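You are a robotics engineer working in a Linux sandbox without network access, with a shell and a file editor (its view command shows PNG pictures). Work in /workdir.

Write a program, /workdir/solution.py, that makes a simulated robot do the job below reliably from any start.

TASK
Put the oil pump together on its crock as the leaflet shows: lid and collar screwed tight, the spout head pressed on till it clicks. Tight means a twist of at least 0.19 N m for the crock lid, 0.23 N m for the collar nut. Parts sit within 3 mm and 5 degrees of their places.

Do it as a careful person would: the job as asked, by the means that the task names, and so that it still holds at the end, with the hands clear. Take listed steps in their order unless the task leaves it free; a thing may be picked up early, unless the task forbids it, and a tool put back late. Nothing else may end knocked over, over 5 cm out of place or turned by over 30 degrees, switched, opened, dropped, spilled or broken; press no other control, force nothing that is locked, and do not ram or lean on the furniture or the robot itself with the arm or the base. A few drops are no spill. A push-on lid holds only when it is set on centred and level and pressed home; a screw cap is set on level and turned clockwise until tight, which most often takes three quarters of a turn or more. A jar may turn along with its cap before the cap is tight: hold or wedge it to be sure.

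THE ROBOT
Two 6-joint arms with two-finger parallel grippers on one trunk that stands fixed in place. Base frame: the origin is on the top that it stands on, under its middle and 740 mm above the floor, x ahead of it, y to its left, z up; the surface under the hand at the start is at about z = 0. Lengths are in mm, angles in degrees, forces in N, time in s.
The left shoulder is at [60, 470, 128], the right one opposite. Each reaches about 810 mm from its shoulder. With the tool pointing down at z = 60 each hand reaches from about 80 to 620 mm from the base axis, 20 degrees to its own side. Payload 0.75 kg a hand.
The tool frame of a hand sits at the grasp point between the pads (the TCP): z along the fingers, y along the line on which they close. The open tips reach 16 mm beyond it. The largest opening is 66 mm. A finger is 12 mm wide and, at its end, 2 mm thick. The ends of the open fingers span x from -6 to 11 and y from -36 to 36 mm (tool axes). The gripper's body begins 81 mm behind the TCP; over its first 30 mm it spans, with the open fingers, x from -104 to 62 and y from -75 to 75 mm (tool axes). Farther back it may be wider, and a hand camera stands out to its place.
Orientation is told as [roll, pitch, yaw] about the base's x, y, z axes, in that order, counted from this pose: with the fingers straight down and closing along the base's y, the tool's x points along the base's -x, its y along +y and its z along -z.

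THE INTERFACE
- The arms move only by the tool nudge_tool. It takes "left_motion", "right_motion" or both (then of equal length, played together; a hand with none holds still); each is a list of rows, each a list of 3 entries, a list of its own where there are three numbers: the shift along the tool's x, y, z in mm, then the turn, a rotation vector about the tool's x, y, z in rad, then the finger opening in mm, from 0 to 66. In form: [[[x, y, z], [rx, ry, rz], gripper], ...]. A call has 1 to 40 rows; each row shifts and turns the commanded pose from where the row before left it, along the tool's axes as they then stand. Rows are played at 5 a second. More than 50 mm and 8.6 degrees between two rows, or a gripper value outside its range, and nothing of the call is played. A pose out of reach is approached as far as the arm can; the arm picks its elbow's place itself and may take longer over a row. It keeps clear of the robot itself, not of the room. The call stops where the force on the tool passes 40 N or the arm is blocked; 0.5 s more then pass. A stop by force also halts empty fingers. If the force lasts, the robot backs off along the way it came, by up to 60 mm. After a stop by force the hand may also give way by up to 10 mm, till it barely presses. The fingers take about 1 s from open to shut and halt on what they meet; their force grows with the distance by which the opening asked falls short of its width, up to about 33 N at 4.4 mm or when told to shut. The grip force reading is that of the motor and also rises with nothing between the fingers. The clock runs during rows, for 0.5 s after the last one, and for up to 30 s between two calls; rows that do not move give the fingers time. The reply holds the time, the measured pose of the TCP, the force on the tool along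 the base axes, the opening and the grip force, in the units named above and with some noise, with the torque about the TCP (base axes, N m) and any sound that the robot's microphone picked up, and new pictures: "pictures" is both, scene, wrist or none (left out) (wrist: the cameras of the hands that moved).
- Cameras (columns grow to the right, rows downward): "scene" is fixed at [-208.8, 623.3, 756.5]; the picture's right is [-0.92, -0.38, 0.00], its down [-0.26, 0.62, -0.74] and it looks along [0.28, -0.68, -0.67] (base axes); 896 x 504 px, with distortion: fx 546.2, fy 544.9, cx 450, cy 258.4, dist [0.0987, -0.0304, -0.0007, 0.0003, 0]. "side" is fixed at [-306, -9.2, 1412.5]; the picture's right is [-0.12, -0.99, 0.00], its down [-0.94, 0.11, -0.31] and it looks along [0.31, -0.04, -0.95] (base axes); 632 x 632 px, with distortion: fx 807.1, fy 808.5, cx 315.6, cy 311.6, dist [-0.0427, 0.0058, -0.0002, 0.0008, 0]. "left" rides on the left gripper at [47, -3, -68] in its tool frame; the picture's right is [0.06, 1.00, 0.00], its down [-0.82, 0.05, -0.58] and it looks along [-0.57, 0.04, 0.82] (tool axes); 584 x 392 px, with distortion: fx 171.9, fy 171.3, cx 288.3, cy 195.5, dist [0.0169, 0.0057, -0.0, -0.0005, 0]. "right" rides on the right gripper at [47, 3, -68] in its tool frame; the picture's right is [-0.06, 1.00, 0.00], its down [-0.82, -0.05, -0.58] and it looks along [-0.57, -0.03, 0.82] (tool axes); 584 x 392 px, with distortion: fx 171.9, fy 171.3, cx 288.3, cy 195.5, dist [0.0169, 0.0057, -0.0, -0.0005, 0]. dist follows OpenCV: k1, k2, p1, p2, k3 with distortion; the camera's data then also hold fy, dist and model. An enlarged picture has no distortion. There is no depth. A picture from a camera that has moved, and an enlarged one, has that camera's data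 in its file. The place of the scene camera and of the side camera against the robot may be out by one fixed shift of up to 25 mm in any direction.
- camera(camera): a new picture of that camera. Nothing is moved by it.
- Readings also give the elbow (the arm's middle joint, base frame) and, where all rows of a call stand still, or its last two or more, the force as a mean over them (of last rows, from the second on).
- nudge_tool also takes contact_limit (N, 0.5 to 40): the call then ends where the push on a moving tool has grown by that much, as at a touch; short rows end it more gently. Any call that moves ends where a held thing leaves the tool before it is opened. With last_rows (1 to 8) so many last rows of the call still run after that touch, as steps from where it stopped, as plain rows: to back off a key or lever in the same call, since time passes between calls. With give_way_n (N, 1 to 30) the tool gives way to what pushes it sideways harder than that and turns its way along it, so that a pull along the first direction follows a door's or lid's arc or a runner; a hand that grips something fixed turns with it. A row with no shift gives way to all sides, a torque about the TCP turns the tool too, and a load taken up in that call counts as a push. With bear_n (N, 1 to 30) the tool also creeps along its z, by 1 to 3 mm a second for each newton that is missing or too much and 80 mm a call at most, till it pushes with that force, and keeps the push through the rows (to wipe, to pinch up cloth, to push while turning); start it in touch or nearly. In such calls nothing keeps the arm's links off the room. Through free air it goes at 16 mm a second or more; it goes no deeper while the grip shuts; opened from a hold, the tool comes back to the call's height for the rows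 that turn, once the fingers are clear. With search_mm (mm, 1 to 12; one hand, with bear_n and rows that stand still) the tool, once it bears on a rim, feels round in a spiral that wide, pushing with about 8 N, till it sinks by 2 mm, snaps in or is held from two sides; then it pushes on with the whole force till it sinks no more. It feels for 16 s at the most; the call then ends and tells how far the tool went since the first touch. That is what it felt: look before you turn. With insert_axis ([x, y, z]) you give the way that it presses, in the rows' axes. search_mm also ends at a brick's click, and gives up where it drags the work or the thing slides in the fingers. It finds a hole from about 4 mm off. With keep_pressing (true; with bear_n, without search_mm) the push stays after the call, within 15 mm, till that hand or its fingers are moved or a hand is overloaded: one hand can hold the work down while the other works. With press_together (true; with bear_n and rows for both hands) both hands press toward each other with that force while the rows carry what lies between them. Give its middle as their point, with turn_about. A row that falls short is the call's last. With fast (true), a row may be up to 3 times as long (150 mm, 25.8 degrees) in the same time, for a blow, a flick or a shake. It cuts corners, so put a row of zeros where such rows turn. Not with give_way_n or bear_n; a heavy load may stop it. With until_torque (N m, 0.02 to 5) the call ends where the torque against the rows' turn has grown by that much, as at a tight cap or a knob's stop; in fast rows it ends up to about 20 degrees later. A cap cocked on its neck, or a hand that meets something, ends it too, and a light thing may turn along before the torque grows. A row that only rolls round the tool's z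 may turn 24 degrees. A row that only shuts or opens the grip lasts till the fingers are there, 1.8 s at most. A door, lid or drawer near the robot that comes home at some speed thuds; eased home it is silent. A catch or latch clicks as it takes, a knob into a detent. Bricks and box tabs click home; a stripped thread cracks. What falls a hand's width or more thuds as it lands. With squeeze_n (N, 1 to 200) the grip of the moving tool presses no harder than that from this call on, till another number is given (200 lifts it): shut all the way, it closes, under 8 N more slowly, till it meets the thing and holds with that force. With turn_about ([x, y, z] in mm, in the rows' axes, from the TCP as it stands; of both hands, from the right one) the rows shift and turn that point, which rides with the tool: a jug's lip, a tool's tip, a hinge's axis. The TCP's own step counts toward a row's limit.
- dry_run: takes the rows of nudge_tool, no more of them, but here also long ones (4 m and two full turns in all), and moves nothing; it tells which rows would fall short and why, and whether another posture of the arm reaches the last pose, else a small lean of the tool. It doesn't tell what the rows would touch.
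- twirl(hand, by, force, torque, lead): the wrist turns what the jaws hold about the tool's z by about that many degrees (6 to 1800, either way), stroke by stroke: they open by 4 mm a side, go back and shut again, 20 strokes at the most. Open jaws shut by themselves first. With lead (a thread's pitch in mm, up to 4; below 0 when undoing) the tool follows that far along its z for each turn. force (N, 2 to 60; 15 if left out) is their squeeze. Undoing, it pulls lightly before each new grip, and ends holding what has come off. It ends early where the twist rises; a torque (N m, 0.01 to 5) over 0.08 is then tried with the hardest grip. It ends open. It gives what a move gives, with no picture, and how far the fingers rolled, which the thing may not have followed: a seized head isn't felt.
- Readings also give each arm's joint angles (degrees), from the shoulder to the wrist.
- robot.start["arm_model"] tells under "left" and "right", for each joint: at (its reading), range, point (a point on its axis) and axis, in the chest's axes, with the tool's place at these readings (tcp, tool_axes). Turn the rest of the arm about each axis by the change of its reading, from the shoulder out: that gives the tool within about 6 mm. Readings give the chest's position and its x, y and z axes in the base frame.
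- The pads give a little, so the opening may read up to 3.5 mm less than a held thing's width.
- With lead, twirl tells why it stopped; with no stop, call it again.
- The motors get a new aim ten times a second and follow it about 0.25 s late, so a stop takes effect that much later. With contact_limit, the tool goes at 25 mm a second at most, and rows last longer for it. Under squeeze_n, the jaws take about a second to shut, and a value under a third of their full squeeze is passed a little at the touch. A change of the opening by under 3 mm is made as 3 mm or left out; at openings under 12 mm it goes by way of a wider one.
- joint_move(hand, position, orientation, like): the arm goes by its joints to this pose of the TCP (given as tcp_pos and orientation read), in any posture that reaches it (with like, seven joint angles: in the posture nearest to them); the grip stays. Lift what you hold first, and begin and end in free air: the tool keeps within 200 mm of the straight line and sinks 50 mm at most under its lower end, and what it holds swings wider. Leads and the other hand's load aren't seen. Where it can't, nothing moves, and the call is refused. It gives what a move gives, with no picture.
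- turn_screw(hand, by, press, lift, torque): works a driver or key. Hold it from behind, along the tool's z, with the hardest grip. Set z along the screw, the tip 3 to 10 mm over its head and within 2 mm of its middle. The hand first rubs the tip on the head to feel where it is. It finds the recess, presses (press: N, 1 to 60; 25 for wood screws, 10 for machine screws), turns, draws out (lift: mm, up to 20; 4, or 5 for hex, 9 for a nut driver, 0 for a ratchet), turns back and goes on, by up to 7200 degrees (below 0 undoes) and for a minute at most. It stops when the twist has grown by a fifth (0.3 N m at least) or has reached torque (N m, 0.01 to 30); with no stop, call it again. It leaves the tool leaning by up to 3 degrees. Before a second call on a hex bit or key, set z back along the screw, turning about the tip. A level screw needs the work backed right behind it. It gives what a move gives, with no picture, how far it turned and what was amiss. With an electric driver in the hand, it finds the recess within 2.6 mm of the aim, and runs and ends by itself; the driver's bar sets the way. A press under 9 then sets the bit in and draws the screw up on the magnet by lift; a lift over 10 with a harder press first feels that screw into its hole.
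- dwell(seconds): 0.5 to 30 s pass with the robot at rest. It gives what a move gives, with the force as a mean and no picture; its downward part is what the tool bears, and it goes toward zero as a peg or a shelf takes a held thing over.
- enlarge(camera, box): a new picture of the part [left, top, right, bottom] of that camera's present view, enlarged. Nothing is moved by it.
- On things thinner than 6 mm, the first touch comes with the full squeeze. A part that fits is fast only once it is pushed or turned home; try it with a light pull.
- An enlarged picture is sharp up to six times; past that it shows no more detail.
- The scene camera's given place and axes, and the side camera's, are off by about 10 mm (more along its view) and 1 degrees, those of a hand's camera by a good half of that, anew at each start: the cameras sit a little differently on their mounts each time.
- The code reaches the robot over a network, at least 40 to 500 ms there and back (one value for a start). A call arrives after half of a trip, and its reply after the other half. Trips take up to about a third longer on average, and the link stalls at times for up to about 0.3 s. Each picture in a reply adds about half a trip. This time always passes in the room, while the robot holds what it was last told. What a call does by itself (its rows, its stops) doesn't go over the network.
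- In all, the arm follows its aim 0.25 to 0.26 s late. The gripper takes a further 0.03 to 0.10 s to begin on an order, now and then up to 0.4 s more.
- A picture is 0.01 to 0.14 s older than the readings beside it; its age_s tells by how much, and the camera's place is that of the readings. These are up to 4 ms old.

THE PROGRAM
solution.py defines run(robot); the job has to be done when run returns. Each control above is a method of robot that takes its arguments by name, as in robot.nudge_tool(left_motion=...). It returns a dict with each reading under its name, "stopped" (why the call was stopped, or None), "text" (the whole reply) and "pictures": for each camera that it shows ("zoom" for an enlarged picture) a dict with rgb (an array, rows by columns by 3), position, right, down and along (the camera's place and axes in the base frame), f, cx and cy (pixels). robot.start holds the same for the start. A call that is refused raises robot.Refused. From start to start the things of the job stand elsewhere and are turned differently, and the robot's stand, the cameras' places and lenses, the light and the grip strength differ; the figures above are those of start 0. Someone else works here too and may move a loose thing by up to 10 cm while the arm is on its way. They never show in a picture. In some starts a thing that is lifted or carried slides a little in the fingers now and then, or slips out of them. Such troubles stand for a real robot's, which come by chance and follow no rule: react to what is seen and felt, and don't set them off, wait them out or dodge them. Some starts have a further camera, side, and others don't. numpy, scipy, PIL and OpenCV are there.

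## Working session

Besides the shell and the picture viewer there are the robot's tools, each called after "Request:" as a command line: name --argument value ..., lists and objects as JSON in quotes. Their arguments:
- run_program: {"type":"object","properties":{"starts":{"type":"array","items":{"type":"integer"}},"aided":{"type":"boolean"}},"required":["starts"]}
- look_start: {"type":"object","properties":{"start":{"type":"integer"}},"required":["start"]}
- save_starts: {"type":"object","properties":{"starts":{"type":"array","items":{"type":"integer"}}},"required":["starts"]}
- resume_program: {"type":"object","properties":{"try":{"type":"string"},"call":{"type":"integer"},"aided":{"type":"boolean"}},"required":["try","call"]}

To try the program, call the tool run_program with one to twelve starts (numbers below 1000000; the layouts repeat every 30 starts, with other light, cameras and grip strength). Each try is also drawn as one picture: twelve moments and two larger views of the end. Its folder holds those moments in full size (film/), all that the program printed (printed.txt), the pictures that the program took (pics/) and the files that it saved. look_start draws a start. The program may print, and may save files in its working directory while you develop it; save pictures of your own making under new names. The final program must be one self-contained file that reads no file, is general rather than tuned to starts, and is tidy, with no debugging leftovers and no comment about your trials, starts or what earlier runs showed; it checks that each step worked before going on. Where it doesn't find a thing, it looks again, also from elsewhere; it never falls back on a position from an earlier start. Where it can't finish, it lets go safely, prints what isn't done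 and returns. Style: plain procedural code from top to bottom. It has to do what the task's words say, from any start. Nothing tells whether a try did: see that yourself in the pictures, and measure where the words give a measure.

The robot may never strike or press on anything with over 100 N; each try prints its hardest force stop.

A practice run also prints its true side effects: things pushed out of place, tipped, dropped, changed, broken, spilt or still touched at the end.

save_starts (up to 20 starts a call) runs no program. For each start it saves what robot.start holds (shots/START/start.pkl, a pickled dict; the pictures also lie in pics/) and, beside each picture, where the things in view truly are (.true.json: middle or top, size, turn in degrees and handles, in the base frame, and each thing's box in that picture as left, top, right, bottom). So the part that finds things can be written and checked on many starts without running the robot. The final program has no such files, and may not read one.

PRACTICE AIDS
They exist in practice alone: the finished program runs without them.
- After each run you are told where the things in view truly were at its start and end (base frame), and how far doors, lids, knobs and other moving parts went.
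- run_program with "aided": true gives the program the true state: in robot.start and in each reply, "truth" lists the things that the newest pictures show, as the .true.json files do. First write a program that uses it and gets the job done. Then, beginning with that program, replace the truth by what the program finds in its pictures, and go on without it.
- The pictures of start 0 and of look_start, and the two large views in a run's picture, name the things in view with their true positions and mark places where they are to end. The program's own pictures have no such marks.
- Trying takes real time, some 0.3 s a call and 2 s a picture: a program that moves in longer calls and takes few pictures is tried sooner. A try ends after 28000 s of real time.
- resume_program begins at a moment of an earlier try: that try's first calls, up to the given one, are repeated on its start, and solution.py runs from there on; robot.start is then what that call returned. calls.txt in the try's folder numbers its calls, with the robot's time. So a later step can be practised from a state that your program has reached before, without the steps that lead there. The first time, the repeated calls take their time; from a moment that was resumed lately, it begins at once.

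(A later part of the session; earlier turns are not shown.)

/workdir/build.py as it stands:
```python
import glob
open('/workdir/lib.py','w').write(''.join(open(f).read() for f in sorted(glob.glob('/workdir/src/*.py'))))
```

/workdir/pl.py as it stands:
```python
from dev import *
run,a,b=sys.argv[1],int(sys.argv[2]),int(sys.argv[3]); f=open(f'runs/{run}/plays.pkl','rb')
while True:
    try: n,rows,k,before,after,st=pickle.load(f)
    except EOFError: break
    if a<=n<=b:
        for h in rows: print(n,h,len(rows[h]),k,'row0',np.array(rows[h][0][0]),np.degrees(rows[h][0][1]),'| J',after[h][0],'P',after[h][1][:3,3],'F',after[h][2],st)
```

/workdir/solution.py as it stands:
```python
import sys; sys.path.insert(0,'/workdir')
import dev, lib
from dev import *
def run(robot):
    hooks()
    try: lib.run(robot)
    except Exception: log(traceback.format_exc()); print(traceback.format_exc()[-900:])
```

```bash
cd /workdir && sed -n 455,486p runs/045_start185/trace.txt | grep -v "(fit)" | cut -c1-200; echo; grep -n -B14 -A6 "does not come to rest" runs/045_start217/trace.txt | grep -v "(fit)" | cut -c1-220; echo; grep -n -B12 -A12 "force" runs/045_start214/trace.txt | grep -v "(fit)" | cut -c1-260
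```

```text
[401] ===== collar
[404]   fit crock+lid+barrel+rod [ 0.   0.  -0.   1.3  0.4  1.1] 0.83 at [144.5 -21.2 106.1]
[406]   fit collar [ 0.   0.   0.   1.4 -0.2  0. ] 0.94 at [225.3 108.7   6.3]
[406]   score collar 1 1.16 [225.1 109.2   7.4] tilt 14 sunk 1.6
[406]   score collar 1 1.16 [225.1 109.2   7.4] tilt 14 sunk 1.6
[406]   score collar 1 0.72 [225.4 104.1  29.8] tilt 167 sunk 2.3
[406]   score collar 1 0.76 [221.4 110.4  56.9] tilt 167 sunk 21.3
[407] plan collar left price 8.2 straight depth 8 lean 0 tilt 14 13 66.0 [ 68.7  26.3  93.9  -6.6  74.3 118.4] 1.7s
[409]   fit collar [-0.   0.   0.   0.9  0.3  0. ] 0.95 at [226.  109.4   7.4]
[409]   score collar 1 0.96 [226.1 108.7   7.7] tilt 12 sunk 2.5
[409]   score collar 1 0.96 [226.2 108.7   7.7] tilt 12 sunk 2.5
[409]   score collar 1 0.62 [225.8 101.8  36. ] tilt 158 sunk 5.7
[409]   score collar 1 0.72 [222.6  93.7  44.4] tilt 145 sunk 11.7
[411]   settle 2 [  0.7  -1.9 -26.3] -> [-0.6 -0.3  0.2  0.5  2.  -0.4]
[417]   glide True 68->36 now 36.1 lag [ 1.7 -1.1  0.8  0.4 -0.2  0. ] lat 1.5 Fz [4, 2, 4, 4, 4, 4]
[420]   glide True 36->28 now 28.7 lag [ 0.5 -0.4  0.5] lat 1.1 Fz [5, 4, 5]
[420]   settle 0 [ 0.6 -0.6 -0.5] -> [ 0.1 -0.  -0.1  0.6 -0.6 -0.5]
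[421]   grip 0 -> 0.0 23.5
[421]   EXC Mishap('the fingers did not close on the collar')
[421]   truth collar [190.0, 57.0, 11.0] yaw 43.0 tilt 0 [0.0, 23.0] {}
[421]   truth crock [136.0, -21.0, 54.0] yaw -91.0 tilt 0 [0.0, 108.0] {}
[422]   grip 16.0 -> 16.0 0.1

610-[561]   fit spout [-3.   8.  -0.8  1.2 -0.4 -2.4] 0.44 at [161.8 -15.1 208.8]
615-[561]   fit spout [-0.8  9.2  1.2 -1.7  0.2  6.7] 0.71 at [163.2 -15.  208.3]
617-[561]   fit spout [-0.7 -0.8  1.3 -1.7  0.2  6.7] 0.72 at [163.2 -15.1 208.3]
618-[561]   fit spout [-0.7 -0.7  1.3 -1.6  0.2 -0.3] 0.72 at [163.2 -15.1 208.3]
619-[561]   fit crock+lid+barrel+rod+collar [ 0.  -0.  -0.  -0.4  0.4  0.4] 0.74 at [187.5 -22.5 132.8]
620-[561]   fit rod [-0.1  0.5  0.   0.2 -0.   0.5] 0.53 at [187.4 -22.5 106.3]
621-[579]   settle 18 [23.6 -7.6  0. ] -> [ 5.5  1.8  4.7  0.5 -0.4 -6.7]
622-[580]   fit spout [-0.  -0.4 -0.2  0.1  0.  -0.4] 0.81 at [186.2 -22.4 202. ]
623-[593]   settle 13 [ 0.6 -0.4 -6.4] -> [ 5.1  1.   5.8 -1.2  0.9 -8.3]
624:[593]   EXC Mishap('the left hand does not come to rest where it should')
625-[593]   truth spout [159.0, -26.0, 216.0] yaw -84.0 tilt 5 [197.0, 235.0] {}
626-[593]   truth crock [187.0, -21.0, 54.0] yaw -91.0 tilt 0 [0.0, 108.0] {}
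627-[598]   glide True 234->264 now 257.8 lag [-6.9  4.9  5.   6.4  5.8] lat 3.4 Fz [-1, 0, -2, 0, -3]
628-[600]   fit spout [ 1.8  0.3  3.2  0.2  0.2 -0.1] 0.78 at [ 93.9 267.4  53.6]
629-[602]   settle 2 [ 3.4  0.5 15.5] -> [-0.3  0.2 -1.1  0.1 -0.8  3.6]
630-[606]   glide True 38->14 now 13.7 lag [ 1.6  2.1 -0.1 -0.3] lat 1.0 Fz [4, 5, 4, 5]

665-[550]   glide True 48->42 now 41.7 lag [-0.2  0.2 -0.3] lat 0.4 Fz [4, 4, 4]
666-[550]   settle 0 [ 0.  -0.4  0.3] -> [ 0.1 -0.   0.2  0.  -0.4  0.3]
667-[551]   grip 0 -> 48.7 32.6
668-[555]   glide True 41->65 now 63.8 lag [ 2.3  1.3 -0.7  1.1] lat 2.1 Fz [-6, -7, -6, -10]
669-[557]   settle 1 [-0.1 -2.  16. ] -> [-1.1  0.2 -0.1 -1.5 -0.4 -2.5]
670-[558]   fit collar [0.3 5.1 1.3 0.3 0.1 3.7] 0.84 at [146.7 -41.6 211.5]
671-[558]   fit crock+lid+barrel+rod [ 0.  -0.  -0.   0.3  0.8  1. ] 0.83 at [183.9 -25.1 106.7]
672-[558]   fit rod [ 0.1  0.2 -0.  -0.2  0.1  0.3] 0.80 at [184.1 -25.3 107. ]
673-[561]   settle 3 [33.8 22.6  2.4] -> [0.2 0.1 0.2 0.5 0.5 0.7]
674-[562]   fit collar [-0.4 -0.  -0.9  0.   0.1 -0.2] 0.90 at [183.2 -25.  209.9]
675-[563]   settle 1 [0.6 0.1 0.9] -> [-0.2 -0.   0.1  0.2  0.1  0.9]
676-[577]   glide True 209->174 now 175.3 lag [ 0.8  1.4 -2.6 -1.5  1.  -0.4 -3.3 -1.2 -0.1  0.2 -0.1 -0.2 -0.7  1.4] lat 1.2 Fz [5, 1, 1, 3, 2, 4, 2, 2, 3, 2, 0, 1, 1, 0]
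677:[589]    !! stopped in row 2 (left hand): the force on the tool passed its limit at 40 N (the readings are from after the stop); the commanded pose is now the measured one stops so far: 1, the hardest at 40 N | stopped in row 2 (left hand): the force on th
678-[590]   glide False 174->138 now 142.0 lag [ 3.5  1.2  1.4 -0.8 -0.9 -0.2  0.7 -3.3 -0.3  0.9  2.4  1.   4.3] lat 2.0 Fz [0, 4, 4, 4, 2, 2, 2, -3, -3, 0, 3, 0, -4]
679-[591]   grip 66.0 -> 65.7 0.0
680-[596]   glide True 161->191 now 190.1 lag [-2.8  2.3  0.6 -0.6  1.3] lat 0.9 Fz [-5, -4, -6, -5, -4]
681-[598]   fit crock+lid+barrel+rod [-0.  -0.   0.   0.7 -1.4  0.4] 0.65 at [184.7 -26.7 105.6]
682-[598]   fit crock+lid+barrel+rod+collar [-0.  -0.   0.   0.7 -1.5  0.5] 0.77 at [184.6 -26.5 132.5]
683-[598]   fit crock+lid+barrel+rod+collar [-0.  -0.   0.   0.7 -1.4  0.1] 0.83 at [184.5 -26.4 140.1]
684-[598]   fit collar [-0.5 -0.9 -0.   0.8 -0.7  8.9] 0.84 at [183.8 -25.8 141. ]
686-[598]   fit collar [-0.5 -0.9 -0.   0.8 -0.7  4.9] 0.84 at [183.8 -25.8 141. ]
687-[598]   fit collar [-0.5 -1.  -0.   0.8 -0.7  4.9] 0.84 at [183.8 -25.8 141. ]
```

```bash
cd /workdir && python pl.py 045_start217 555 594 | cut -c1-200 | awk 'NR<14 || NR>30'; sed -n 596,609p runs/045_start217/trace.txt | grep -v "(fit)"| cut -c1-200; python pl.py 045_start214 580 591 | cut -c1-200
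```

```text
555 left 2 {} row0 [-1.1  1.2 -6.7] [-0.   0.2 -0.2] | J [ 81.1 -16.6 145.3  -3.3  53.9  -7.6] P [ 99.3 277.1  45.7] F [ 0.8 -1.7 -7.1] None
556 left 2 {} row0 [-1.  -1.  -7.3] [-0.1 -0.4 -0. ] | J [ 81.3 -18.1 144.5  -3.2  55.5  -7.4] P [ 99.  275.4  54.2] F [ 0.3 -0.1 -5.1] None
557 left 2 {} row0 [ 0.6 -0.  -4.7] [-0.   0.2  0.3] | J [ 81.5 -18.5 143.8  -3.2  57.1  -7.4] P [ 98.4 276.2  58.5] F [ 0.9  2.1 -7. ] None
558 left 26 {} row0 [  1.    1.1 -22.3] [-0.1  0.  -0.2] | J [  79.4   32.1   37.1   -3.3  112.5 -123.6] P [159.   -4.1 257.1] F [ 0.9 -9.   5.7] None
559 left 2 {} row0 [ 0.7 -0.6  9.5] [ 0.9 -0.5  0.1] | J [  79.4   32.1   39.1   -3.3  111.4 -124.2] P [159.8  -4.2 247.6] F [ 1.5 -8.5  6.4] None
560 left 2 {} row0 [ 0.6 -1.   5.7] [ 0.4 -0.2 -0.5] | J [  79.2   32.    41.4   -3.3  110.1 -124. ] P [161.4  -4.  237.5] F [ 1.9 -8.4  3.3] None
562 left 2 {} row0 [3.3 1.7 6.7] [ 0.2 -1.5  0. ] | J [  78.4   32.7   40.8   -2.3  110.7 -123.9] P [165.   -3.5 234.4] F [-4.3 20.6 -9.1] None
563 left 2 {} row0 [ 2.3 -0.2  0.3] [-0.4 -1.1 -0.1] | J [  77.6   33.8   38.8   -1.1  111.9 -124.2] P [167.7  -4.6 234.2] F [ -5.1  21.5 -11.1] None
564 left 2 {} row0 [ 2.2 -0.2  0.3] [-0.4 -1.1 -0.2] | J [  77.1   34.2   38.3   -0.1  112.2 -124.3] P [169.   -5.2 233.6] F [-3.9 18.6 -8.7] None
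565 left 2 {} row0 [ 2.2 -0.2  0.2] [-0.4 -1.  -0.2] | J [  76.3   35.    37.1    1.4  113.  -124.3] P [171.1  -5.6 233.3] F [ -4.9  21.3 -10. ] None
566 left 2 {} row0 [ 2.1 -0.2  0.1] [-0.4 -1.  -0.2] | J [  75.9   35.5   36.2    2.2  113.4 -124.4] P [172.6  -6.5 232.9] F [ -5.5  21.6 -10.8] None
567 left 2 {} row0 [ 2.1 -0.2  0.1] [-0.4 -1.  -0.3] | J [  75.4   36.2   35.     3.1  114.2 -124.1] P [174.3  -6.6 232.4] F [ -5.5  22.  -11.2] None
568 left 2 {} row0 [ 2.  -0.1  0.1] [-0.4 -0.9 -0.2] | J [  74.7   37.1   33.5    4.4  115.  -124. ] P [176.5  -7.7 232.6] F [-4.7 18.5 -9.5] None
587 left 2 {} row0 [2.  1.5 5. ] [ 0.5 -0.4 -0.2] | J [  69.6   47.1   15.5   15.1  124.9 -118.4] P [193.  -11.8 233.5] F [-3.1  7.1 -3.6] None
588 left 2 {} row0 [-0.2  0.9  0.7] [ 0. -0. -0.] | J [  69.7   47.    16.3   15.   124.4 -118.4] P [192.7 -12.5 231. ] F [ 0.4 -0.6 -1.1] None
589 left 2 {} row0 [2.5 1.2 5.3] [ 0.5 -0.4 -0.2] | J [  69.7   48.2   14.    15.1  125.6 -117.9] P [193.3 -12.6 230.2] F [-2.9  6.6 -2.3] None
590 left 2 {} row0 [-1.1  0.3 -2.1] [-0.4  0.   0.3] | J [  69.7   48.1   14.6   15.5  125.4 -117.7] P [192.2 -12.5 229.2] F [-1.3  4.5 -0.4] None
591 left 2 {} row0 [-0.4  0.2 -3.9] [-0.6  0.6  0.3] | J [  69.7   48.9   11.2   15.9  126.7 -117.7] P [192.  -12.7 236.5] F [-1.7  2.8  0.6] None
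592 left 2 {} row0 [ 2.4 -0.1  4.8] [ 0.7 -0.2 -0.6] | J [  69.7   49.2   11.2   15.6  126.5 -117.5] P [193.2 -13.6 234. ] F [-0.4  2.2  1.8] None
593 left 2 {} row0 [-0.6 -0.9  1.7] [ 0.5 -0.4 -0. ] | J [  69.6   49.9   11.2   15.6  126.7 -117.4] P [193.8 -14.2 227.7] F [ 1.3 -2.9  1.8] None
594 left 2 {} row0 [ -3.7  -1.8 -14.3] [-1.9  1.1  0. ] | J [  69.6   47.2   13.6   15.3  125.6 -117.4] P [193.1 -10.9 240.5] F [-0.3  1.6 -1. ] None
[541]   score spout 1 0.94 [ 91.8 270.8  41.5] tilt 175 sunk 1.0
[541]   score spout 1 0.96 [ 91.6 271.3  44.4] tilt 167 sunk 0.2
[543]   settle 2 [ -0.   -0.3 -17.4] -> [-0.3 -0.5  0.  -0.2  0.5 -2.6]
[549]   glide True 76->44 now 44.6 lag [ 0.3 -0.4  0.5 -0.5  0.7  0.1] lat 1.0 Fz [5, 5, 5, 4, 5, 4]
[552]   glide True 44->36 now 36.3 lag [-0.1 -1.1 -0.2] lat 1.2 Fz [5, 4, 4]
[552]   settle 0 [ 0.5 -0.7  0.2] -> [-0.1 -0.   0.5  0.5 -0.7  0.2]
[553]   grip 0 -> 42.4 25.9
[557]   glide True 36->60 now 59.7 lag [ 0.6  1.3 -1.3  0.5] lat 1.6 Fz [-7, -7, -5, -7]
[560]   settle 2 [ 1.9  1.5 17.1] -> [-1.  -0.2 -0.  -0.2  0.7 -2.7]
[561]   fit spout [ 0.2 -9.6 -3.3 -4.1  1.4 14.7] 0.40 at [147.8  -9.4 198.1]
580 left 2 {} row0 [-2.4  0.1  3.2] [-0.2  0.1 -0.3] | J [59.5 33.8 59.  40.2 94.9 83.3] P [198.8 -18.7 178.3] F [ 1.1 -1.8  4.2] None
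581 left 2 {} row0 [-2.5  0.9  3.5] [-0.3  0.1 -0.1] | J [59.5 34.  59.8 40.2 94.6 83.1] P [198.1 -17.7 173.3] F [ 1.7 -2.4  4. ] None
582 left 2 {} row0 [-0.6 -0.   0.8] [ 0.2 -0.   0.4] | J [59.5 34.  60.2 40.2 94.1 82.9] P [198.2 -18.  170.4] F [ 3.1 -5.1  2.4] None
583 left 2 {} row0 [ 2.3  0.9 -2.5] [ 0.5 -0.1  0.8] | J [59.5 34.  60.7 40.2 93.9 82.1] P [197.6 -17.7 168.3] F [  6.8 -10.8   2.1] None
584 left 2 {} row0 [-2.7 -0.4  2.6] [-0.  -0.1 -0.1] | J [59.5 34.  61.2 40.3 93.5 81.8] P [197.5 -17.8 166.4] F [  6.1 -10.7   2.8] None
585 left 2 {} row0 [-6.6 -0.8  6.8] [-0.5 -0.1 -0.6] | J [59.5 34.1 62.2 40.1 92.8 81.4] P [197.5 -16.8 159.7] F [-7.3 12.9 -3.4] None
586 left 2 {} row0 [ 5.6 -0.1 -6. ] [ 1.  -0.   0.7] | J [59.5 34.2 62.1 40.2 92.9 81.3] P [197.3 -17.  159.9] F [-1.8  2.7 -3.6] None
587 left 2 {} row0 [-7.2 -1.6  7.4] [-0.5 -0.  -0.4] | J [59.5 34.3 62.1 40.2 92.3 80.8] P [198.3 -18.7 158.3] F [-4.4  8.4 -0.8] None
588 left 2 {} row0 [-1.8  1.2  2.1] [-0.2 -0.1 -0.1] | J [59.5 34.4 62.2 40.2 92.1 80.5] P [198.6 -19.2 157. ] F [ 1.8 -1.1  3.1] None
589 left 2 {} row0 [-4.9  1.6  5.7] [-0.6 -0.  -0.6] | J [59.5 34.4 62.9 40.  91.8 80.3] P [198.  -17.8 152.9] F [ 0.9 -2.2 -0.6] stopped in row 2 (left hand): the force on the tool passed its limit a
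590 left 2 {} row0 [ 1.4 -0.8 -2.1] [ 0.1 -0.2  0.1] | J [59.5 34.4 62.8 40.  91.9 80.4] P [198.  -17.8 153.4] F [-5.8 10.  -4.6] None
591 left 3 {'squeeze_n': 200} row0 [0. 0. 0.] [0. 0. 0.] | J [59.6 34.4 62.8 39.9 91.8 80.3] P [198.2 -18.1 153.4] F [-2.7  5.2 -1.4] None
```

```bash
cd /workdir && cat drop2.py; for f in runs/*/trace.txt; do grep -A1 "slipped out" $f | grep truth | sed "s|^|$(echo $f | cut -d/ -f2) |"; done | cut -c1-140; grep -l "slipped" runs/*/printed.txt | wc -l; ls -d runs/* | wc -l
```

```text
import sys; sys.path.insert(0,'/workdir')
import dev, lib
from dev import *
ALWAYS=['rod','collar','spout']; POOL=['lid','lid','ball','spring']; PICK=1
def run(robot):
    hooks()
    w=lib.new_world(robot); rng=np.random.default_rng(int(abs(robot.start['left_force'][0]*1000+robot.start['left_tcp_pos'][0]*100+robot.start['right_tcp_pos'][1]*10)))
    chosen=ALWAYS+list(rng.choice(POOL,PICK,replace=False))
    try:
        lib.persist(w,lib.explore)
        def toss(w,name):
            if w['stack seen by'] is None: lib.see_stack(w,lib.arm_for(w,name,w['last seen'][name]))
            arm=lib.fetch(w,name); t=true_tool(arm); c=centre_of(name,load_pose(arm))
            up=raised(arm,t,t[2,3]+rng.uniform(70,150))
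            for k in range(30):
                g=frame(up[:3,3],turn(rng.uniform(0,15 if name in('lid','ball') else 45)*heading(rng.uniform(0,360)))@up[:3,:3])
                if strain(arm,g)<10 and crowding(w['things'],g[None],BODY,20)[0]<3: break
            else: g=up
            lib.move(w,arm,up,g,pace=25)
            lib.unload(w,arm); lib.set_grip(w,arm,66); w['robot'].dwell(seconds=2); lib.back_off(w)
        for name in STEPS:
            if name in chosen:
                if not lib.persist(w,toss,name): print('TOSS FAILED',name)
                w['robot'].camera(camera='scene'); T=w['robot'].T[name]; print('--',name,'dropped',T['centre'],'tilt',T['tilt'],'call',N[0])
            if not lib.persist(w,lib.mount,name): print('FAILED',name); break
        else: print('DONE')
        lib.persist(w,lib.retire)
    except Exception: log(traceback.format_exc()); print(traceback.format_exc()[-900:])
028_start5 [556]   truth spout [415.0, 310.0, 15.0] yaw 82.0 tilt 78 [-19.0, 50.0] {}
031_start5 [686]   truth spout [103.0, 293.0, 25.0] yaw 39.0 tilt 180 [8.0, 41.0] {}
034_start14 [59]   truth lid [183.0, 142.0, 31.0] yaw 7.0 tilt 0 [8.0, 54.0] {}
034_start36 [471]   truth collar [97.0, 242.0, 19.0] yaw -65.0 tilt 0 [8.0, 31.0] {}
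036_start62 [59]   truth lid [236.0, 114.0, 30.0] yaw -24.0 tilt 9 [-2.0, 63.0] {}
037_start92 [409]   truth collar [38.0, 95.0, 15.0] yaw 121.0 tilt 170 [-2.0, 32.0] {}
037_start92 [497]   truth collar [26.0, 93.0, 11.0] yaw 144.0 tilt 180 [0.0, 23.0] {}
038_start127 [270]   truth collar [132.0, 238.0, 33.0] yaw 89.0 tilt 90 [-2.0, 69.0] {}
038_start127 [347]   truth collar [139.0, 356.0, 26.0] yaw 85.0 tilt 90 [-6.0, 57.0] {}
038_start127 [691]   truth spring [185.0, -125.0, 12.0] yaw -140.0 tilt 90 [-1.0, 25.0] {}
038_start131 [783]   truth spring [122.0, -212.0, 20.0] yaw 47.0 tilt 90 [5.0, 34.0] {}
040_start160 [494]   truth collar [144.0, 62.0, 11.0] yaw 145.0 tilt 180 [0.0, 23.0] {}
043_start185 [59]   truth lid [263.0, -82.0, 30.0] yaw -152.0 tilt 138 [-30.0, 90.0] {}
044_start185 [183]   truth barrel [34.0, -327.0, 68.0] yaw 179.0 tilt 1 [8.0, 128.0] {}
044_start194 [183]   truth barrel [274.0, -379.0, 60.0] yaw 153.0 tilt 0 [0.0, 120.0] {}
044_start194 [333]   truth spring [278.0, -199.0, 20.0] yaw -97.0 tilt 89 [5.0, 34.0] {}
044_start212 [60]   truth lid [231.0, 99.0, 29.0] yaw -31.0 tilt 7 [-2.0, 60.0] {}
045_start214 [401]   truth collar [331.0, 127.0, 11.0] yaw -14.0 tilt 180 [0.0, 23.0] {}
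045_start220 [369]   truth rod [116.0, -303.0, 56.0] yaw -82.0 tilt 0 [8.0, 103.0] {}
17
196
```

```bash
cd /workdir && python build.py && cp lib.py solution.py && python -c "import ast;ast.parse(open('solution.py').read())" && grep -n "open(\|pickle\|truth" solution.py
```

```text
(no output)
```

Request:
run_program --starts '[20,21,22,23,24,25,26,27,28,29]'

```text
start 20: the program ran to its end; ended at 986 s after 597 calls; force stops 0; side effects: none; picture: runs/046_start20/film.png
truly, at the start (base frame, mm): pump barrel middle [-21.0, -265.0, 15.0], turned -93.0 degrees; valve ball middle [285.0, -184.0, 17.0], turned -101.0 degrees; pump spring middle [89.0, -165.0, 34.0], turned -134.0 degrees; piston rod middle [120.0, -282.0, 56.0], turned -94.0 degrees; crock lid middle [235.0, 153.0, 31.0], turned 95.0 degrees; collar nut middle [93.0, 196.0, 19.0], turned -171.0 degrees; spout head middle [219.0, 342.0, 15.0], turned 125.0 degrees; oil pump leaflet middle [434.0, 31.0, 133.0], turned -96.0 degrees; stoneware crock middle [187.0, -20.0, 54.0], turned -90.0 degrees; blue drying board middle [167.0, 220.0, 4.0], turned -90.0 degrees; green drying board middle [173.0, -245.0, 15.0], turned -94.0 degrees
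truly, at the end (base frame, mm): pump barrel middle [189.0, -23.0, 88.0], turned -66.0 degrees; valve ball middle [189.0, -23.0, 40.0], turned 178.0 degrees; pump spring middle [188.0, -23.0, 78.0], turned -147.0 degrees; piston rod middle [188.0, -23.0, 152.0], turned -35.0 degrees; crock lid middle [188.0, -23.0, 117.0], turned 11.0 degrees; collar nut middle [188.0, -23.0, 142.0], turned 138.0 degrees; spout head middle [158.0, -21.0, 201.0], turned -93.0 degrees; green drying board middle [173.0, -245.0, 15.0], turned -94.0 degrees; blue drying board middle [167.0, 220.0, 4.0], turned -90.0 degrees; napkin middle [362.0, -571.0, 16.0], its own corners [[403.0, -603.0, 1.0], [351.0, -662.0, 16.0], [258.0, -541.0, 1.0], [460.0, -445.0, 1.0]], 34% lying open; stoneware crock middle [188.0, -23.0, 54.0], turned -93.0 degrees; oil pump leaflet middle [434.0, 31.0, 133.0], turned -96.0 degrees
The pump is put together.

start 21: the program ran to its end; ended at 947 s after 627 calls; force stops 0; side effects: none; picture: runs/046_start21/film.png
truly, at the start (base frame, mm): pump barrel middle [-15.0, -308.0, 15.0], turned -68.0 degrees; valve ball middle [40.0, -187.0, 9.0], turned -169.0 degrees; pump spring middle [152.0, -170.0, 34.0], turned 58.0 degrees; piston rod middle [133.0, -276.0, 56.0], turned -86.0 degrees; crock lid middle [227.0, 220.0, 31.0], turned -90.0 degrees; collar nut middle [120.0, 121.0, 19.0], turned -145.0 degrees; spout head middle [85.0, 288.0, 25.0], turned -5.0 degrees; oil pump leaflet middle [444.0, -104.0, 133.0], turned -97.0 degrees; stoneware crock middle [187.0, -20.0, 54.0], turned -90.0 degrees; blue drying board middle [167.0, 220.0, 4.0], turned -90.0 degrees; green drying board middle [180.0, -233.0, 15.0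], turned -86.0 degrees
truly, at the end (base frame, mm): pump barrel middle [188.0, -22.0, 88.0], turned -101.0 degrees; valve ball middle [188.0, -22.0, 40.0], turned 146.0 degrees; pump spring middle [188.0, -23.0, 78.0], turned 48.0 degrees; piston rod middle [188.0, -22.0, 152.0], turned -31.0 degrees; crock lid middle [188.0, -22.0, 117.0], turned -45.0 degrees; collar nut middle [188.0, -22.0, 142.0], turned 138.0 degrees; spout head middle [158.0, -21.0, 202.0], turned -91.0 degrees; green drying board middle [180.0, -233.0, 15.0], turned -86.0 degrees; blue drying board middle [167.0, 220.0, 4.0], turned -90.0 degrees; oil pump leaflet middle [444.0, -104.0, 133.0], turned -97.0 degrees; stoneware crock middle [188.0, -22.0, 54.0], turned -92.0 degrees; napkin middle [362.0, -571.0, 16.0], its own corners [[403.0, -603.0, 1.0], [351.0, -662.0, 16.0], [258.0, -541.0, 1.0], [460.0, -445.0, 1.0]], 34% lying open
The pump is put together.

start 22: the program ran to its end; ended at 931 s after 669 calls; force stops 0; side effects: none; picture: runs/046_start22/film.png
truly, at the start (base frame, mm): pump barrel middle [184.0, -259.0, 68.0], turned 135.0 degrees; valve ball middle [38.0, -165.0, 9.0], turned -150.0 degrees; pump spring middle [312.0, -177.0, 15.0], turned -92.0 degrees; piston rod middle [117.0, -290.0, 56.0], turned -90.0 degrees; crock lid middle [224.0, 219.0, 31.0], turned -89.0 degrees; collar nut middle [139.0, 99.0, 16.0], turned -92.0 degrees; spout head middle [85.0, 313.0, 25.0], turned -112.0 degrees; oil pump leaflet middle [433.0, -38.0, 133.0], turned -89.0 degrees; stoneware crock middle [187.0, -20.0, 54.0], turned -90.0 degrees; green drying board middle [167.0, -250.0, 15.0], turned -90.0 degrees; blue drying board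 middle [164.0, 218.0, 4.0], turned -89.0 degrees
truly, at the end (base frame, mm): pump barrel middle [188.0, -21.0, 88.0], turned -118.0 degrees; valve ball middle [188.0, -21.0, 40.0], turned 121.0 degrees; pump spring middle [187.0, -22.0, 78.0], turned -115.0 degrees; piston rod middle [188.0, -21.0, 152.0], turned -34.0 degrees; crock lid middle [187.0, -21.0, 117.0], turned -32.0 degrees; collar nut middle [187.0, -21.0, 142.0], turned 83.0 degrees; spout head middle [158.0, -21.0, 202.0], turned -91.0 degrees; green drying board middle [165.0, -253.0, 15.0], turned -89.0 degrees; blue drying board middle [164.0, 218.0, 4.0], turned -89.0 degrees; stoneware crock middle [187.0, -21.0, 54.0], turned -91.0 degrees; napkin middle [362.0, -571.0, 16.0], its own corners [[402.0, -603.0, 1.0], [350.0, -662.0, 16.0], [258.0, -541.0, 1.0], [460.0, -445.0, 1.0]], 34% lying open; oil pump leaflet middle [434.0, -38.0, 133.0], turned -89.0 degrees
Mishap: the spring does not keep still in the fingers.
The pump is put together.

start 23: the program ran to its end; ended at 894 s after 619 calls; force stops 0; side effects: none; picture: runs/046_start23/film.png
truly, at the start (base frame, mm): pump barrel middle [188.0, -373.0, 60.0], turned 174.0 degrees; valve ball middle [38.0, -204.0, 9.0], turned -114.0 degrees; pump spring middle [268.0, -193.0, 34.0], turned -98.0 degrees; piston rod middle [117.0, -290.0, 56.0], turned -90.0 degrees; crock lid middle [180.0, 184.0, 31.0], turned 165.0 degrees; collar nut middle [116.0, 87.0, 16.0], turned -171.0 degrees; spout head middle [42.0, 286.0, 25.0], turned 21.0 degrees; oil pump leaflet middle [444.0, -100.0, 133.0], turned -90.0 degrees; stoneware crock middle [187.0, -20.0, 54.0], turned -90.0 degrees; green drying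 board middle [167.0, -250.0, 15.0], turned -90.0 degrees; blue drying board middle [137.0, 199.0, 4.0], turned -100.0 degrees
truly, at the end (base frame, mm): pump barrel middle [187.0, -22.0, 88.0], turned 107.0 degrees; valve ball middle [187.0, -22.0, 40.0], turned -52.0 degrees; pump spring middle [188.0, -22.0, 78.0], turned -73.0 degrees; piston rod middle [187.0, -21.0, 152.0], turned -41.0 degrees; crock lid middle [187.0, -21.0, 117.0], turned 87.0 degrees; collar nut middle [187.0, -21.0, 142.0], turned 21.0 degrees; spout head middle [157.0, -21.0, 202.0], turned -90.0 degrees; green drying board middle [167.0, -251.0, 15.0], turned -90.0 degrees; blue drying board middle [138.0, 199.0, 4.0], turned -100.0 degrees; oil pump leaflet middle [444.0, -100.0, 133.0], turned -90.0 degrees; stoneware crock middle [187.0, -21.0, 54.0], turned -91.0 degrees; napkin middle [362.0, -571.0, 16.0], its own corners [[403.0, -603.0, 1.0], [351.0, -662.0, 16.0], [258.0, -541.0, 1.0], [460.0, -445.0, 1.0]], 34% lying open
The pump is put together.

start 24: the program ran to its end; ended at 948 s after 602 calls; force stops 0; side effects: none; picture: runs/046_start24/film.png
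truly, at the start (base frame, mm): pump barrel middle [355.0, -344.0, 18.0], turned -94.0 degrees; valve ball middle [51.0, -200.0, 17.0], turned 0.0 degrees; pump spring middle [160.0, -145.0, 11.0], turned 1.0 degrees; piston rod middle [119.0, -303.0, 56.0], turned -89.0 degrees; crock lid middle [225.0, 226.0, 31.0], turned -87.0 degrees; collar nut middle [120.0, 100.0, 16.0], turned -37.0 degrees; spout head middle [93.0, 265.0, 25.0], turned -87.0 degrees; stoneware crock middle [187.0, -20.0, 54.0], turned -90.0 degrees; oil pump leaflet middle [443.0, -3.0, 133.0], turned -90.0 degrees; blue drying board middle [165.0, 223.0, 4.0], turned -87.0 degrees; green drying board middle [168.0, -262.0, 15.0], turned -89.0 degrees
truly, at the end (base frame, mm): pump barrel middle [190.0, -23.0, 88.0], turned 137.0 degrees; valve ball middle [190.0, -23.0, 40.0], turned -21.0 degrees; pump spring middle [189.0, -22.0, 78.0], turned 177.0 degrees; piston rod middle [189.0, -22.0, 152.0], turned -27.0 degrees; crock lid middle [189.0, -22.0, 117.0], turned -168.0 degrees; collar nut middle [189.0, -22.0, 142.0], turned 135.0 degrees; spout head middle [159.0, -22.0, 201.0], turned -91.0 degrees; green drying board middle [168.0, -263.0, 15.0], turned -88.0 degrees; blue drying board middle [165.0, 223.0, 4.0], turned -87.0 degrees; napkin middle [362.0, -571.0, 16.0], its own corners [[402.0, -603.0, 1.0], [350.0, -662.0, 16.0], [258.0, -541.0, 1.0], [460.0, -445.0, 1.0]], 34% lying open; stoneware crock middle [189.0, -22.0, 54.0], turned -93.0 degrees; oil pump leaflet middle [443.0, -3.0, 133.0], turned -90.0 degrees
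The pump is put together.

start 25: the program ran to its end; ended at 882 s after 637 calls; force stops 0; side effects: none; picture: runs/046_start25/film.png
truly, at the start (base frame, mm): pump barrel middle [15.0, -210.0, 60.0], turned -164.0 degrees; valve ball middle [98.0, -197.0, 17.0], turned 66.0 degrees; pump spring middle [232.0, -205.0, 34.0], turned -90.0 degrees; piston rod middle [117.0, -290.0, 56.0], turned -90.0 degrees; crock lid middle [227.0, 220.0, 31.0], turned -90.0 degrees; collar nut middle [23.0, 149.0, 16.0], turned 93.0 degrees; spout head middle [171.0, 341.0, 25.0], turned 166.0 degrees; oil pump leaflet middle [442.0, -68.0, 133.0], turned -83.0 degrees; stoneware crock middle [187.0, -20.0, 54.0], turned -90.0 degrees; blue drying board middle [167.0, 220.0, 4.0], turned -90.0 degrees; green drying board middle [167.0, -250.0, 15.0], turned -90.0 degrees
truly, at the end (base frame, mm): pump barrel middle [187.0, -22.0, 88.0], turned -100.0 degrees; valve ball middle [187.0, -22.0, 40.0], turned -10.0 degrees; pump spring middle [187.0, -22.0, 78.0], turned -73.0 degrees; piston rod middle [188.0, -22.0, 152.0], turned -43.0 degrees; crock lid middle [188.0, -22.0, 117.0], turned -162.0 degrees; collar nut middle [188.0, -22.0, 142.0], turned -142.0 degrees; spout head middle [158.0, -21.0, 202.0], turned -91.0 degrees; green drying board middle [166.0, -252.0, 15.0], turned -90.0 degrees; blue drying board middle [167.0, 220.0, 4.0], turned -90.0 degrees; stoneware crock middle [188.0, -22.0, 54.0], turned -91.0 degrees; napkin middle [362.0, -571.0, 16.0], its own corners [[402.0, -603.0, 1.0], [350.0, -662.0, 16.0], [258.0, -541.0, 1.0], [460.0, -445.0, 1.0]], 34% lying open; oil pump leaflet middle [442.0, -68.0, 133.0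], turned -83.0 degrees
The spout caught on its way in; aiming again.
The spout caught on its way in; aiming again.
The pump is put together.

start 26: the program ran to its end; ended at 1185 s after 635 calls; force stops 0; side effects: none; picture: runs/046_start26/film.png
truly, at the start (base frame, mm): pump barrel middle [240.0, -252.0, 68.0], turned 33.0 degrees; valve ball middle [52.0, -201.0, 17.0], turned 117.0 degrees; pump spring middle [153.0, -122.0, 11.0], turned -180.0 degrees; piston rod middle [117.0, -290.0, 56.0], turned -90.0 degrees; crock lid middle [224.0, 131.0, 31.0], turned -50.0 degrees; collar nut middle [103.0, 184.0, 19.0], turned -52.0 degrees; spout head middle [78.0, 347.0, 15.0], turned 134.0 degrees; oil pump leaflet middle [441.0, 18.0, 133.0], turned -87.0 degrees; napkin middle [362.0, -571.0, 16.0], its own corners [[402.0, -603.0, 1.0], [350.0, -662.0, 16.0], [258.0, -541.0, 1.0], [460.0, -445.0, 1.0]], 34% lying open; stoneware crock middle [187.0, -20.0, 54.0], turned -90.0 degrees; blue drying board middle [153.0, 220.0, 4.0], turned -91.0 degrees; green drying board middle [167.0, -250.0, 15.0], turned -90.0 degrees
truly, at the end (base frame, mm): pump barrel middle [188.0, -22.0, 88.0], turned 150.0 degrees; valve ball middle [188.0, -22.0, 40.0], turned 117.0 degrees; pump spring middle [188.0, -22.0, 78.0], turned 149.0 degrees; piston rod middle [187.0, -21.0, 152.0], turned -25.0 degrees; crock lid middle [187.0, -21.0, 117.0], turned 2.0 degrees; collar nut middle [187.0, -21.0, 142.0], turned -72.0 degrees; spout head middle [157.0, -20.0, 201.0], turned -91.0 degrees; green drying board middle [167.0, -250.0, 15.0], turned -90.0 degrees; blue drying board middle [153.0, 220.0, 4.0], turned -91.0 degrees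; napkin middle [362.0, -571.0, 16.0], its own corners [[402.0, -603.0, 1.0], [350.0, -662.0, 16.0], [258.0, -541.0, 1.0], [460.0, -445.0, 1.0]], 34% lying open; stoneware crock middle [187.0, -21.0, 54.0], turned -92.0 degrees; oil pump leaflet middle [441.0, 18.0, 133.0], turned -87.0 degrees
Mishap: the left hand did not get where it was sent (None).
The pump is put together.

start 27: the program ran to its end; ended at 866 s after 617 calls; force stops 0; side effects: none; picture: runs/046_start27/film.png
truly, at the start (base frame, mm): pump barrel middle [67.0, -238.0, 68.0], turned 55.0 degrees; valve ball middle [62.0, -176.0, 17.0], turned -176.0 degrees; pump spring middle [315.0, -155.0, 11.0], turned 97.0 degrees; piston rod middle [126.0, -292.0, 56.0], turned -86.0 degrees; crock lid middle [227.0, 220.0, 31.0], turned -90.0 degrees; collar nut middle [193.0, 92.0, 11.0], turned -127.0 degrees; spout head middle [43.0, 305.0, 25.0], turned -75.0 degrees; oil pump leaflet middle [444.0, -35.0, 133.0], turned -92.0 degrees; stoneware crock middle [187.0, -20.0, 54.0], turned -90.0 degrees; blue drying board middle [167.0, 220.0, 4.0], turned -90.0 degrees; green drying board middle [174.0, -249.0, 15.0], turned -86.0 degrees
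truly, at the end (base frame, mm): pump barrel middle [189.0, -23.0, 88.0], turned -73.0 degrees; valve ball middle [189.0, -23.0, 40.0], turned 169.0 degrees; pump spring middle [189.0, -23.0, 78.0], turned 17.0 degrees; piston rod middle [189.0, -24.0, 152.0], turned -22.0 degrees; crock lid middle [189.0, -23.0, 117.0], turned -42.0 degrees; collar nut middle [189.0, -23.0, 142.0], turned 79.0 degrees; spout head middle [159.0, -22.0, 201.0], turned -93.0 degrees; green drying board middle [172.0, -249.0, 15.0], turned -86.0 degrees; blue drying board middle [167.0, 220.0, 4.0], turned -90.0 degrees; stoneware crock middle [189.0, -23.0, 54.0], turned -92.0 degrees; napkin middle [362.0, -571.0, 16.0], its own corners [[402.0, -603.0, 1.0], [350.0, -662.0, 16.0], [258.0, -541.0, 1.0], [460.0, -445.0, 1.0]], 34% lying open; oil pump leaflet middle [444.0, -35.0, 133.0], turned -92.0 degrees
The pump is put together.

start 28: the program ran to its end; ended at 847 s after 589 calls; force stops 0; side effects: none; picture: runs/046_start28/film.png
truly, at the start (base frame, mm): pump barrel middle [328.0, -418.0, 17.0], turned 26.0 degrees; valve ball middle [116.0, -179.0, 17.0], turned -44.0 degrees; pump spring middle [232.0, -205.0, 34.0], turned -90.0 degrees; piston rod middle [117.0, -290.0, 56.0], turned -90.0 degrees; crock lid middle [227.0, 220.0, 31.0], turned -90.0 degrees; collar nut middle [113.0, 105.0, 16.0], turned -142.0 degrees; spout head middle [117.0, 291.0, 25.0], turned 17.0 degrees; oil pump leaflet middle [440.0, -12.0, 133.0], turned -87.0 degrees; stoneware crock middle [187.0, -20.0, 54.0], turned -90.0 degrees; blue drying board middle [167.0, 220.0, 4.0], turned -90.0 degrees; green drying board middle [167.0, -250.0, 15.0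], turned -90.0 degrees
truly, at the end (base frame, mm): pump barrel middle [188.0, -22.0, 88.0], turned -129.0 degrees; valve ball middle [188.0, -22.0, 40.0], turned -77.0 degrees; pump spring middle [187.0, -22.0, 78.0], turned -66.0 degrees; piston rod middle [188.0, -22.0, 152.0], turned -151.0 degrees; crock lid middle [188.0, -22.0, 117.0], turned 171.0 degrees; collar nut middle [188.0, -22.0, 142.0], turned -73.0 degrees; spout head middle [158.0, -22.0, 202.0], turned -91.0 degrees; green drying board middle [166.0, -251.0, 15.0], turned -90.0 degrees; blue drying board middle [167.0, 220.0, 4.0], turned -90.0 degrees; stoneware crock middle [188.0, -22.0, 54.0], turned -94.0 degrees; napkin middle [362.0, -571.0, 15.0], its own corners [[402.0, -603.0, 1.0], [350.0, -662.0, 17.0], [258.0, -541.0, 1.0], [460.0, -445.0, 1.0]], 34% lying open; oil pump leaflet middle [440.0, -12.0, 133.0], turned -87.0 degrees
The pump is put together.

start 29: the program ran to its end; ended at 922 s after 607 calls; force stops 0; side effects: none; picture: runs/046_start29/film.png
truly, at the start (base frame, mm): pump barrel middle [164.0, -292.0, 68.0], turned -49.0 degrees; valve ball middle [146.0, -190.0, 17.0], turned -88.0 degrees; pump spring middle [87.0, -181.0, 34.0], turned 81.0 degrees; piston rod middle [88.0, -285.0, 56.0], turned -113.0 degrees; crock lid middle [227.0, 220.0, 31.0], turned -90.0 degrees; collar nut middle [185.0, 110.0, 17.0], turned -50.0 degrees; spout head middle [101.0, 308.0, 25.0], turned 169.0 degrees; oil pump leaflet middle [436.0, -111.0, 133.0], turned -83.0 degrees; stoneware crock middle [187.0, -20.0, 54.0], turned -90.0 degrees; blue drying board middle [167.0, 220.0, 4.0], turned -90.0 degrees; green drying board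 middle [150.0, -268.0, 15.0], turned -113.0 degrees
truly, at the end (base frame, mm): pump barrel middle [190.0, -23.0, 88.0], turned 61.0 degrees; valve ball middle [190.0, -23.0, 40.0], turned -9.0 degrees; pump spring middle [189.0, -24.0, 78.0], turned 62.0 degrees; piston rod middle [190.0, -23.0, 152.0], turned -68.0 degrees; crock lid middle [190.0, -23.0, 117.0], turned -38.0 degrees; collar nut middle [190.0, -23.0, 142.0], turned 128.0 degrees; spout head middle [160.0, -23.0, 202.0], turned -90.0 degrees; green drying board middle [150.0, -269.0, 15.0], turned -113.0 degrees; blue drying board middle [167.0, 220.0, 4.0], turned -90.0 degrees; oil pump leaflet middle [436.0, -111.0, 133.0], turned -83.0 degrees; stoneware crock middle [190.0, -23.0, 54.0], turned -94.0 degrees; napkin middle [362.0, -571.0, 16.0], its own corners [[402.0, -603.0, 1.0], [350.0, -662.0, 16.0], [258.0, -541.0, 1.0], [460.0, -445.0, 1.0]], 34% lying open
The pump is put together.
```

```bash
cd /workdir && cp solution.py final_046.py && head -c 1200 runs/046_start26/calls.txt; echo; tail -n 45 runs/046_start26/calls.txt | cut -c1-200; ls runs/046_start26 runs/046_start26/pics | head -30
```

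```text
1 2.6 s nudge_tool
2 5.2 s nudge_tool
3 5.6 s enlarge
4 6.3 s enlarge
5 9.2 s nudge_tool
6 9.6 s enlarge
7 10.2 s enlarge
8 13.4 s nudge_tool
9 13.8 s enlarge
10 14.4 s enlarge
11 16.8 s nudge_tool
12 17.2 s enlarge
13 17.9 s enlarge
14 21.1 s nudge_tool
15 21.6 s enlarge
16 22.3 s enlarge
17 25.2 s nudge_tool
18 25.7 s enlarge
19 26.3 s enlarge
20 30.0 s nudge_tool
21 30.5 s enlarge
22 31.2 s enlarge
23 33.8 s nudge_tool
24 34.3 s enlarge
25 34.9 s enlarge
26 37.9 s nudge_tool
27 38.3 s enlarge
28 39.0 s enlarge
29 42.9 s nudge_tool
30 43.4 s enlarge
31 44.0 s enlarge
32 46.7 s nudge_tool
33 47.1 s enlarge
34 47.8 s enlarge
35 80.3 s nudge_tool
36 83.0 s nudge_tool
37 83.5 s enlarge
38 86.1 s nudge_tool
39 86.5 s enlarge
40 89.1 s dry_run
41 91.4 s nudge_tool
42 91.9 s enlarge
43 93.6 s nudge_tool
44 94.9 s nudge_tool
45 96.3 s nudge_tool
46 97.6 s nudge_tool
47 98.9 s nudge_tool
48 100.3 s nudge_tool
49 101.6 s nudge_tool
50 103.1 s nudge_tool
51 104.5 s nudge_tool
52 105.8 s nudge_tool
53 107.2 s nudge_tool
54 109.0 s nudge_tool
55 110.3 s nudge_tool
56 111.7 s nudge_tool
57 113.1 s nudge_tool
58 114.5 s nudge_tool
59 118.8 s nudge_tool
60 120.2 s nudge_tool
61 121.5 s nudge_too
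591 1102.8 s nudge_tool
592 1104.2 s nudge_tool
593 1105.5 s nudge_tool
594 1106.9 s nudge_tool
595 1108.2 s nudge_tool
596 1109.6 s nudge_tool
597 1111.1 s nudge_tool
598 1112.5 s nudge_tool
599 1113.9 s nudge_tool
600 1115.4 s nudge_tool
601 1116.8 s nudge_tool
602 1118.7 s nudge_tool
603 1120.0 s nudge_tool
604 1121.3 s nudge_tool
605 1122.7 s nudge_tool
606 1124.1 s nudge_tool
607 1132.0 s nudge_tool
608 1133.3 s nudge_tool
609 1133.8 s enlarge
610 1135.5 s nudge_tool
611 1136.9 s nudge_tool
612 1138.2 s nudge_tool
613 1139.5 s nudge_tool
614 1141.0 s nudge_tool
615 1142.3 s nudge_tool
616 1143.6 s nudge_tool
617 1144.1 s enlarge
618 1145.7 s nudge_tool
619 1147.1 s nudge_tool
620 1148.4 s nudge_tool
621 1149.8 s nudge_tool
622 1151.3 s nudge_tool
623 1152.7 s nudge_tool
624 1154.2 s nudge_tool
625 1155.5 s nudge_tool
626 1158.5 s nudge_tool
627 1161.5 s nudge_tool
628 1164.4 s nudge_tool
629 1167.4 s nudge_tool
630 1170.0 s nudge_tool
631 1172.6 s nudge_tool
632 1174.5 s nudge_tool
633 1180.1 s nudge_tool
634 1180.5 s enlarge
635 1185.2 s nudge_tool
runs/046_start26:
calls.txt
film
film.png
pics
printed.txt
solution.py

runs/046_start26/pics:
000_left.json
000_left.png
000_right.json
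000_right.png
000_scene.json
000_scene.png
000_side.json
000_side.png
004_zoom.json
004_zoom.png
005_zoom.json
005_zoom.png
007_zoom.json
007_zoom.png
008_zoom.json
008_zoom.png
011_zoom.json
011_zoom.png
012_zoom.json
012_zoom.png
014_zoom.json
```

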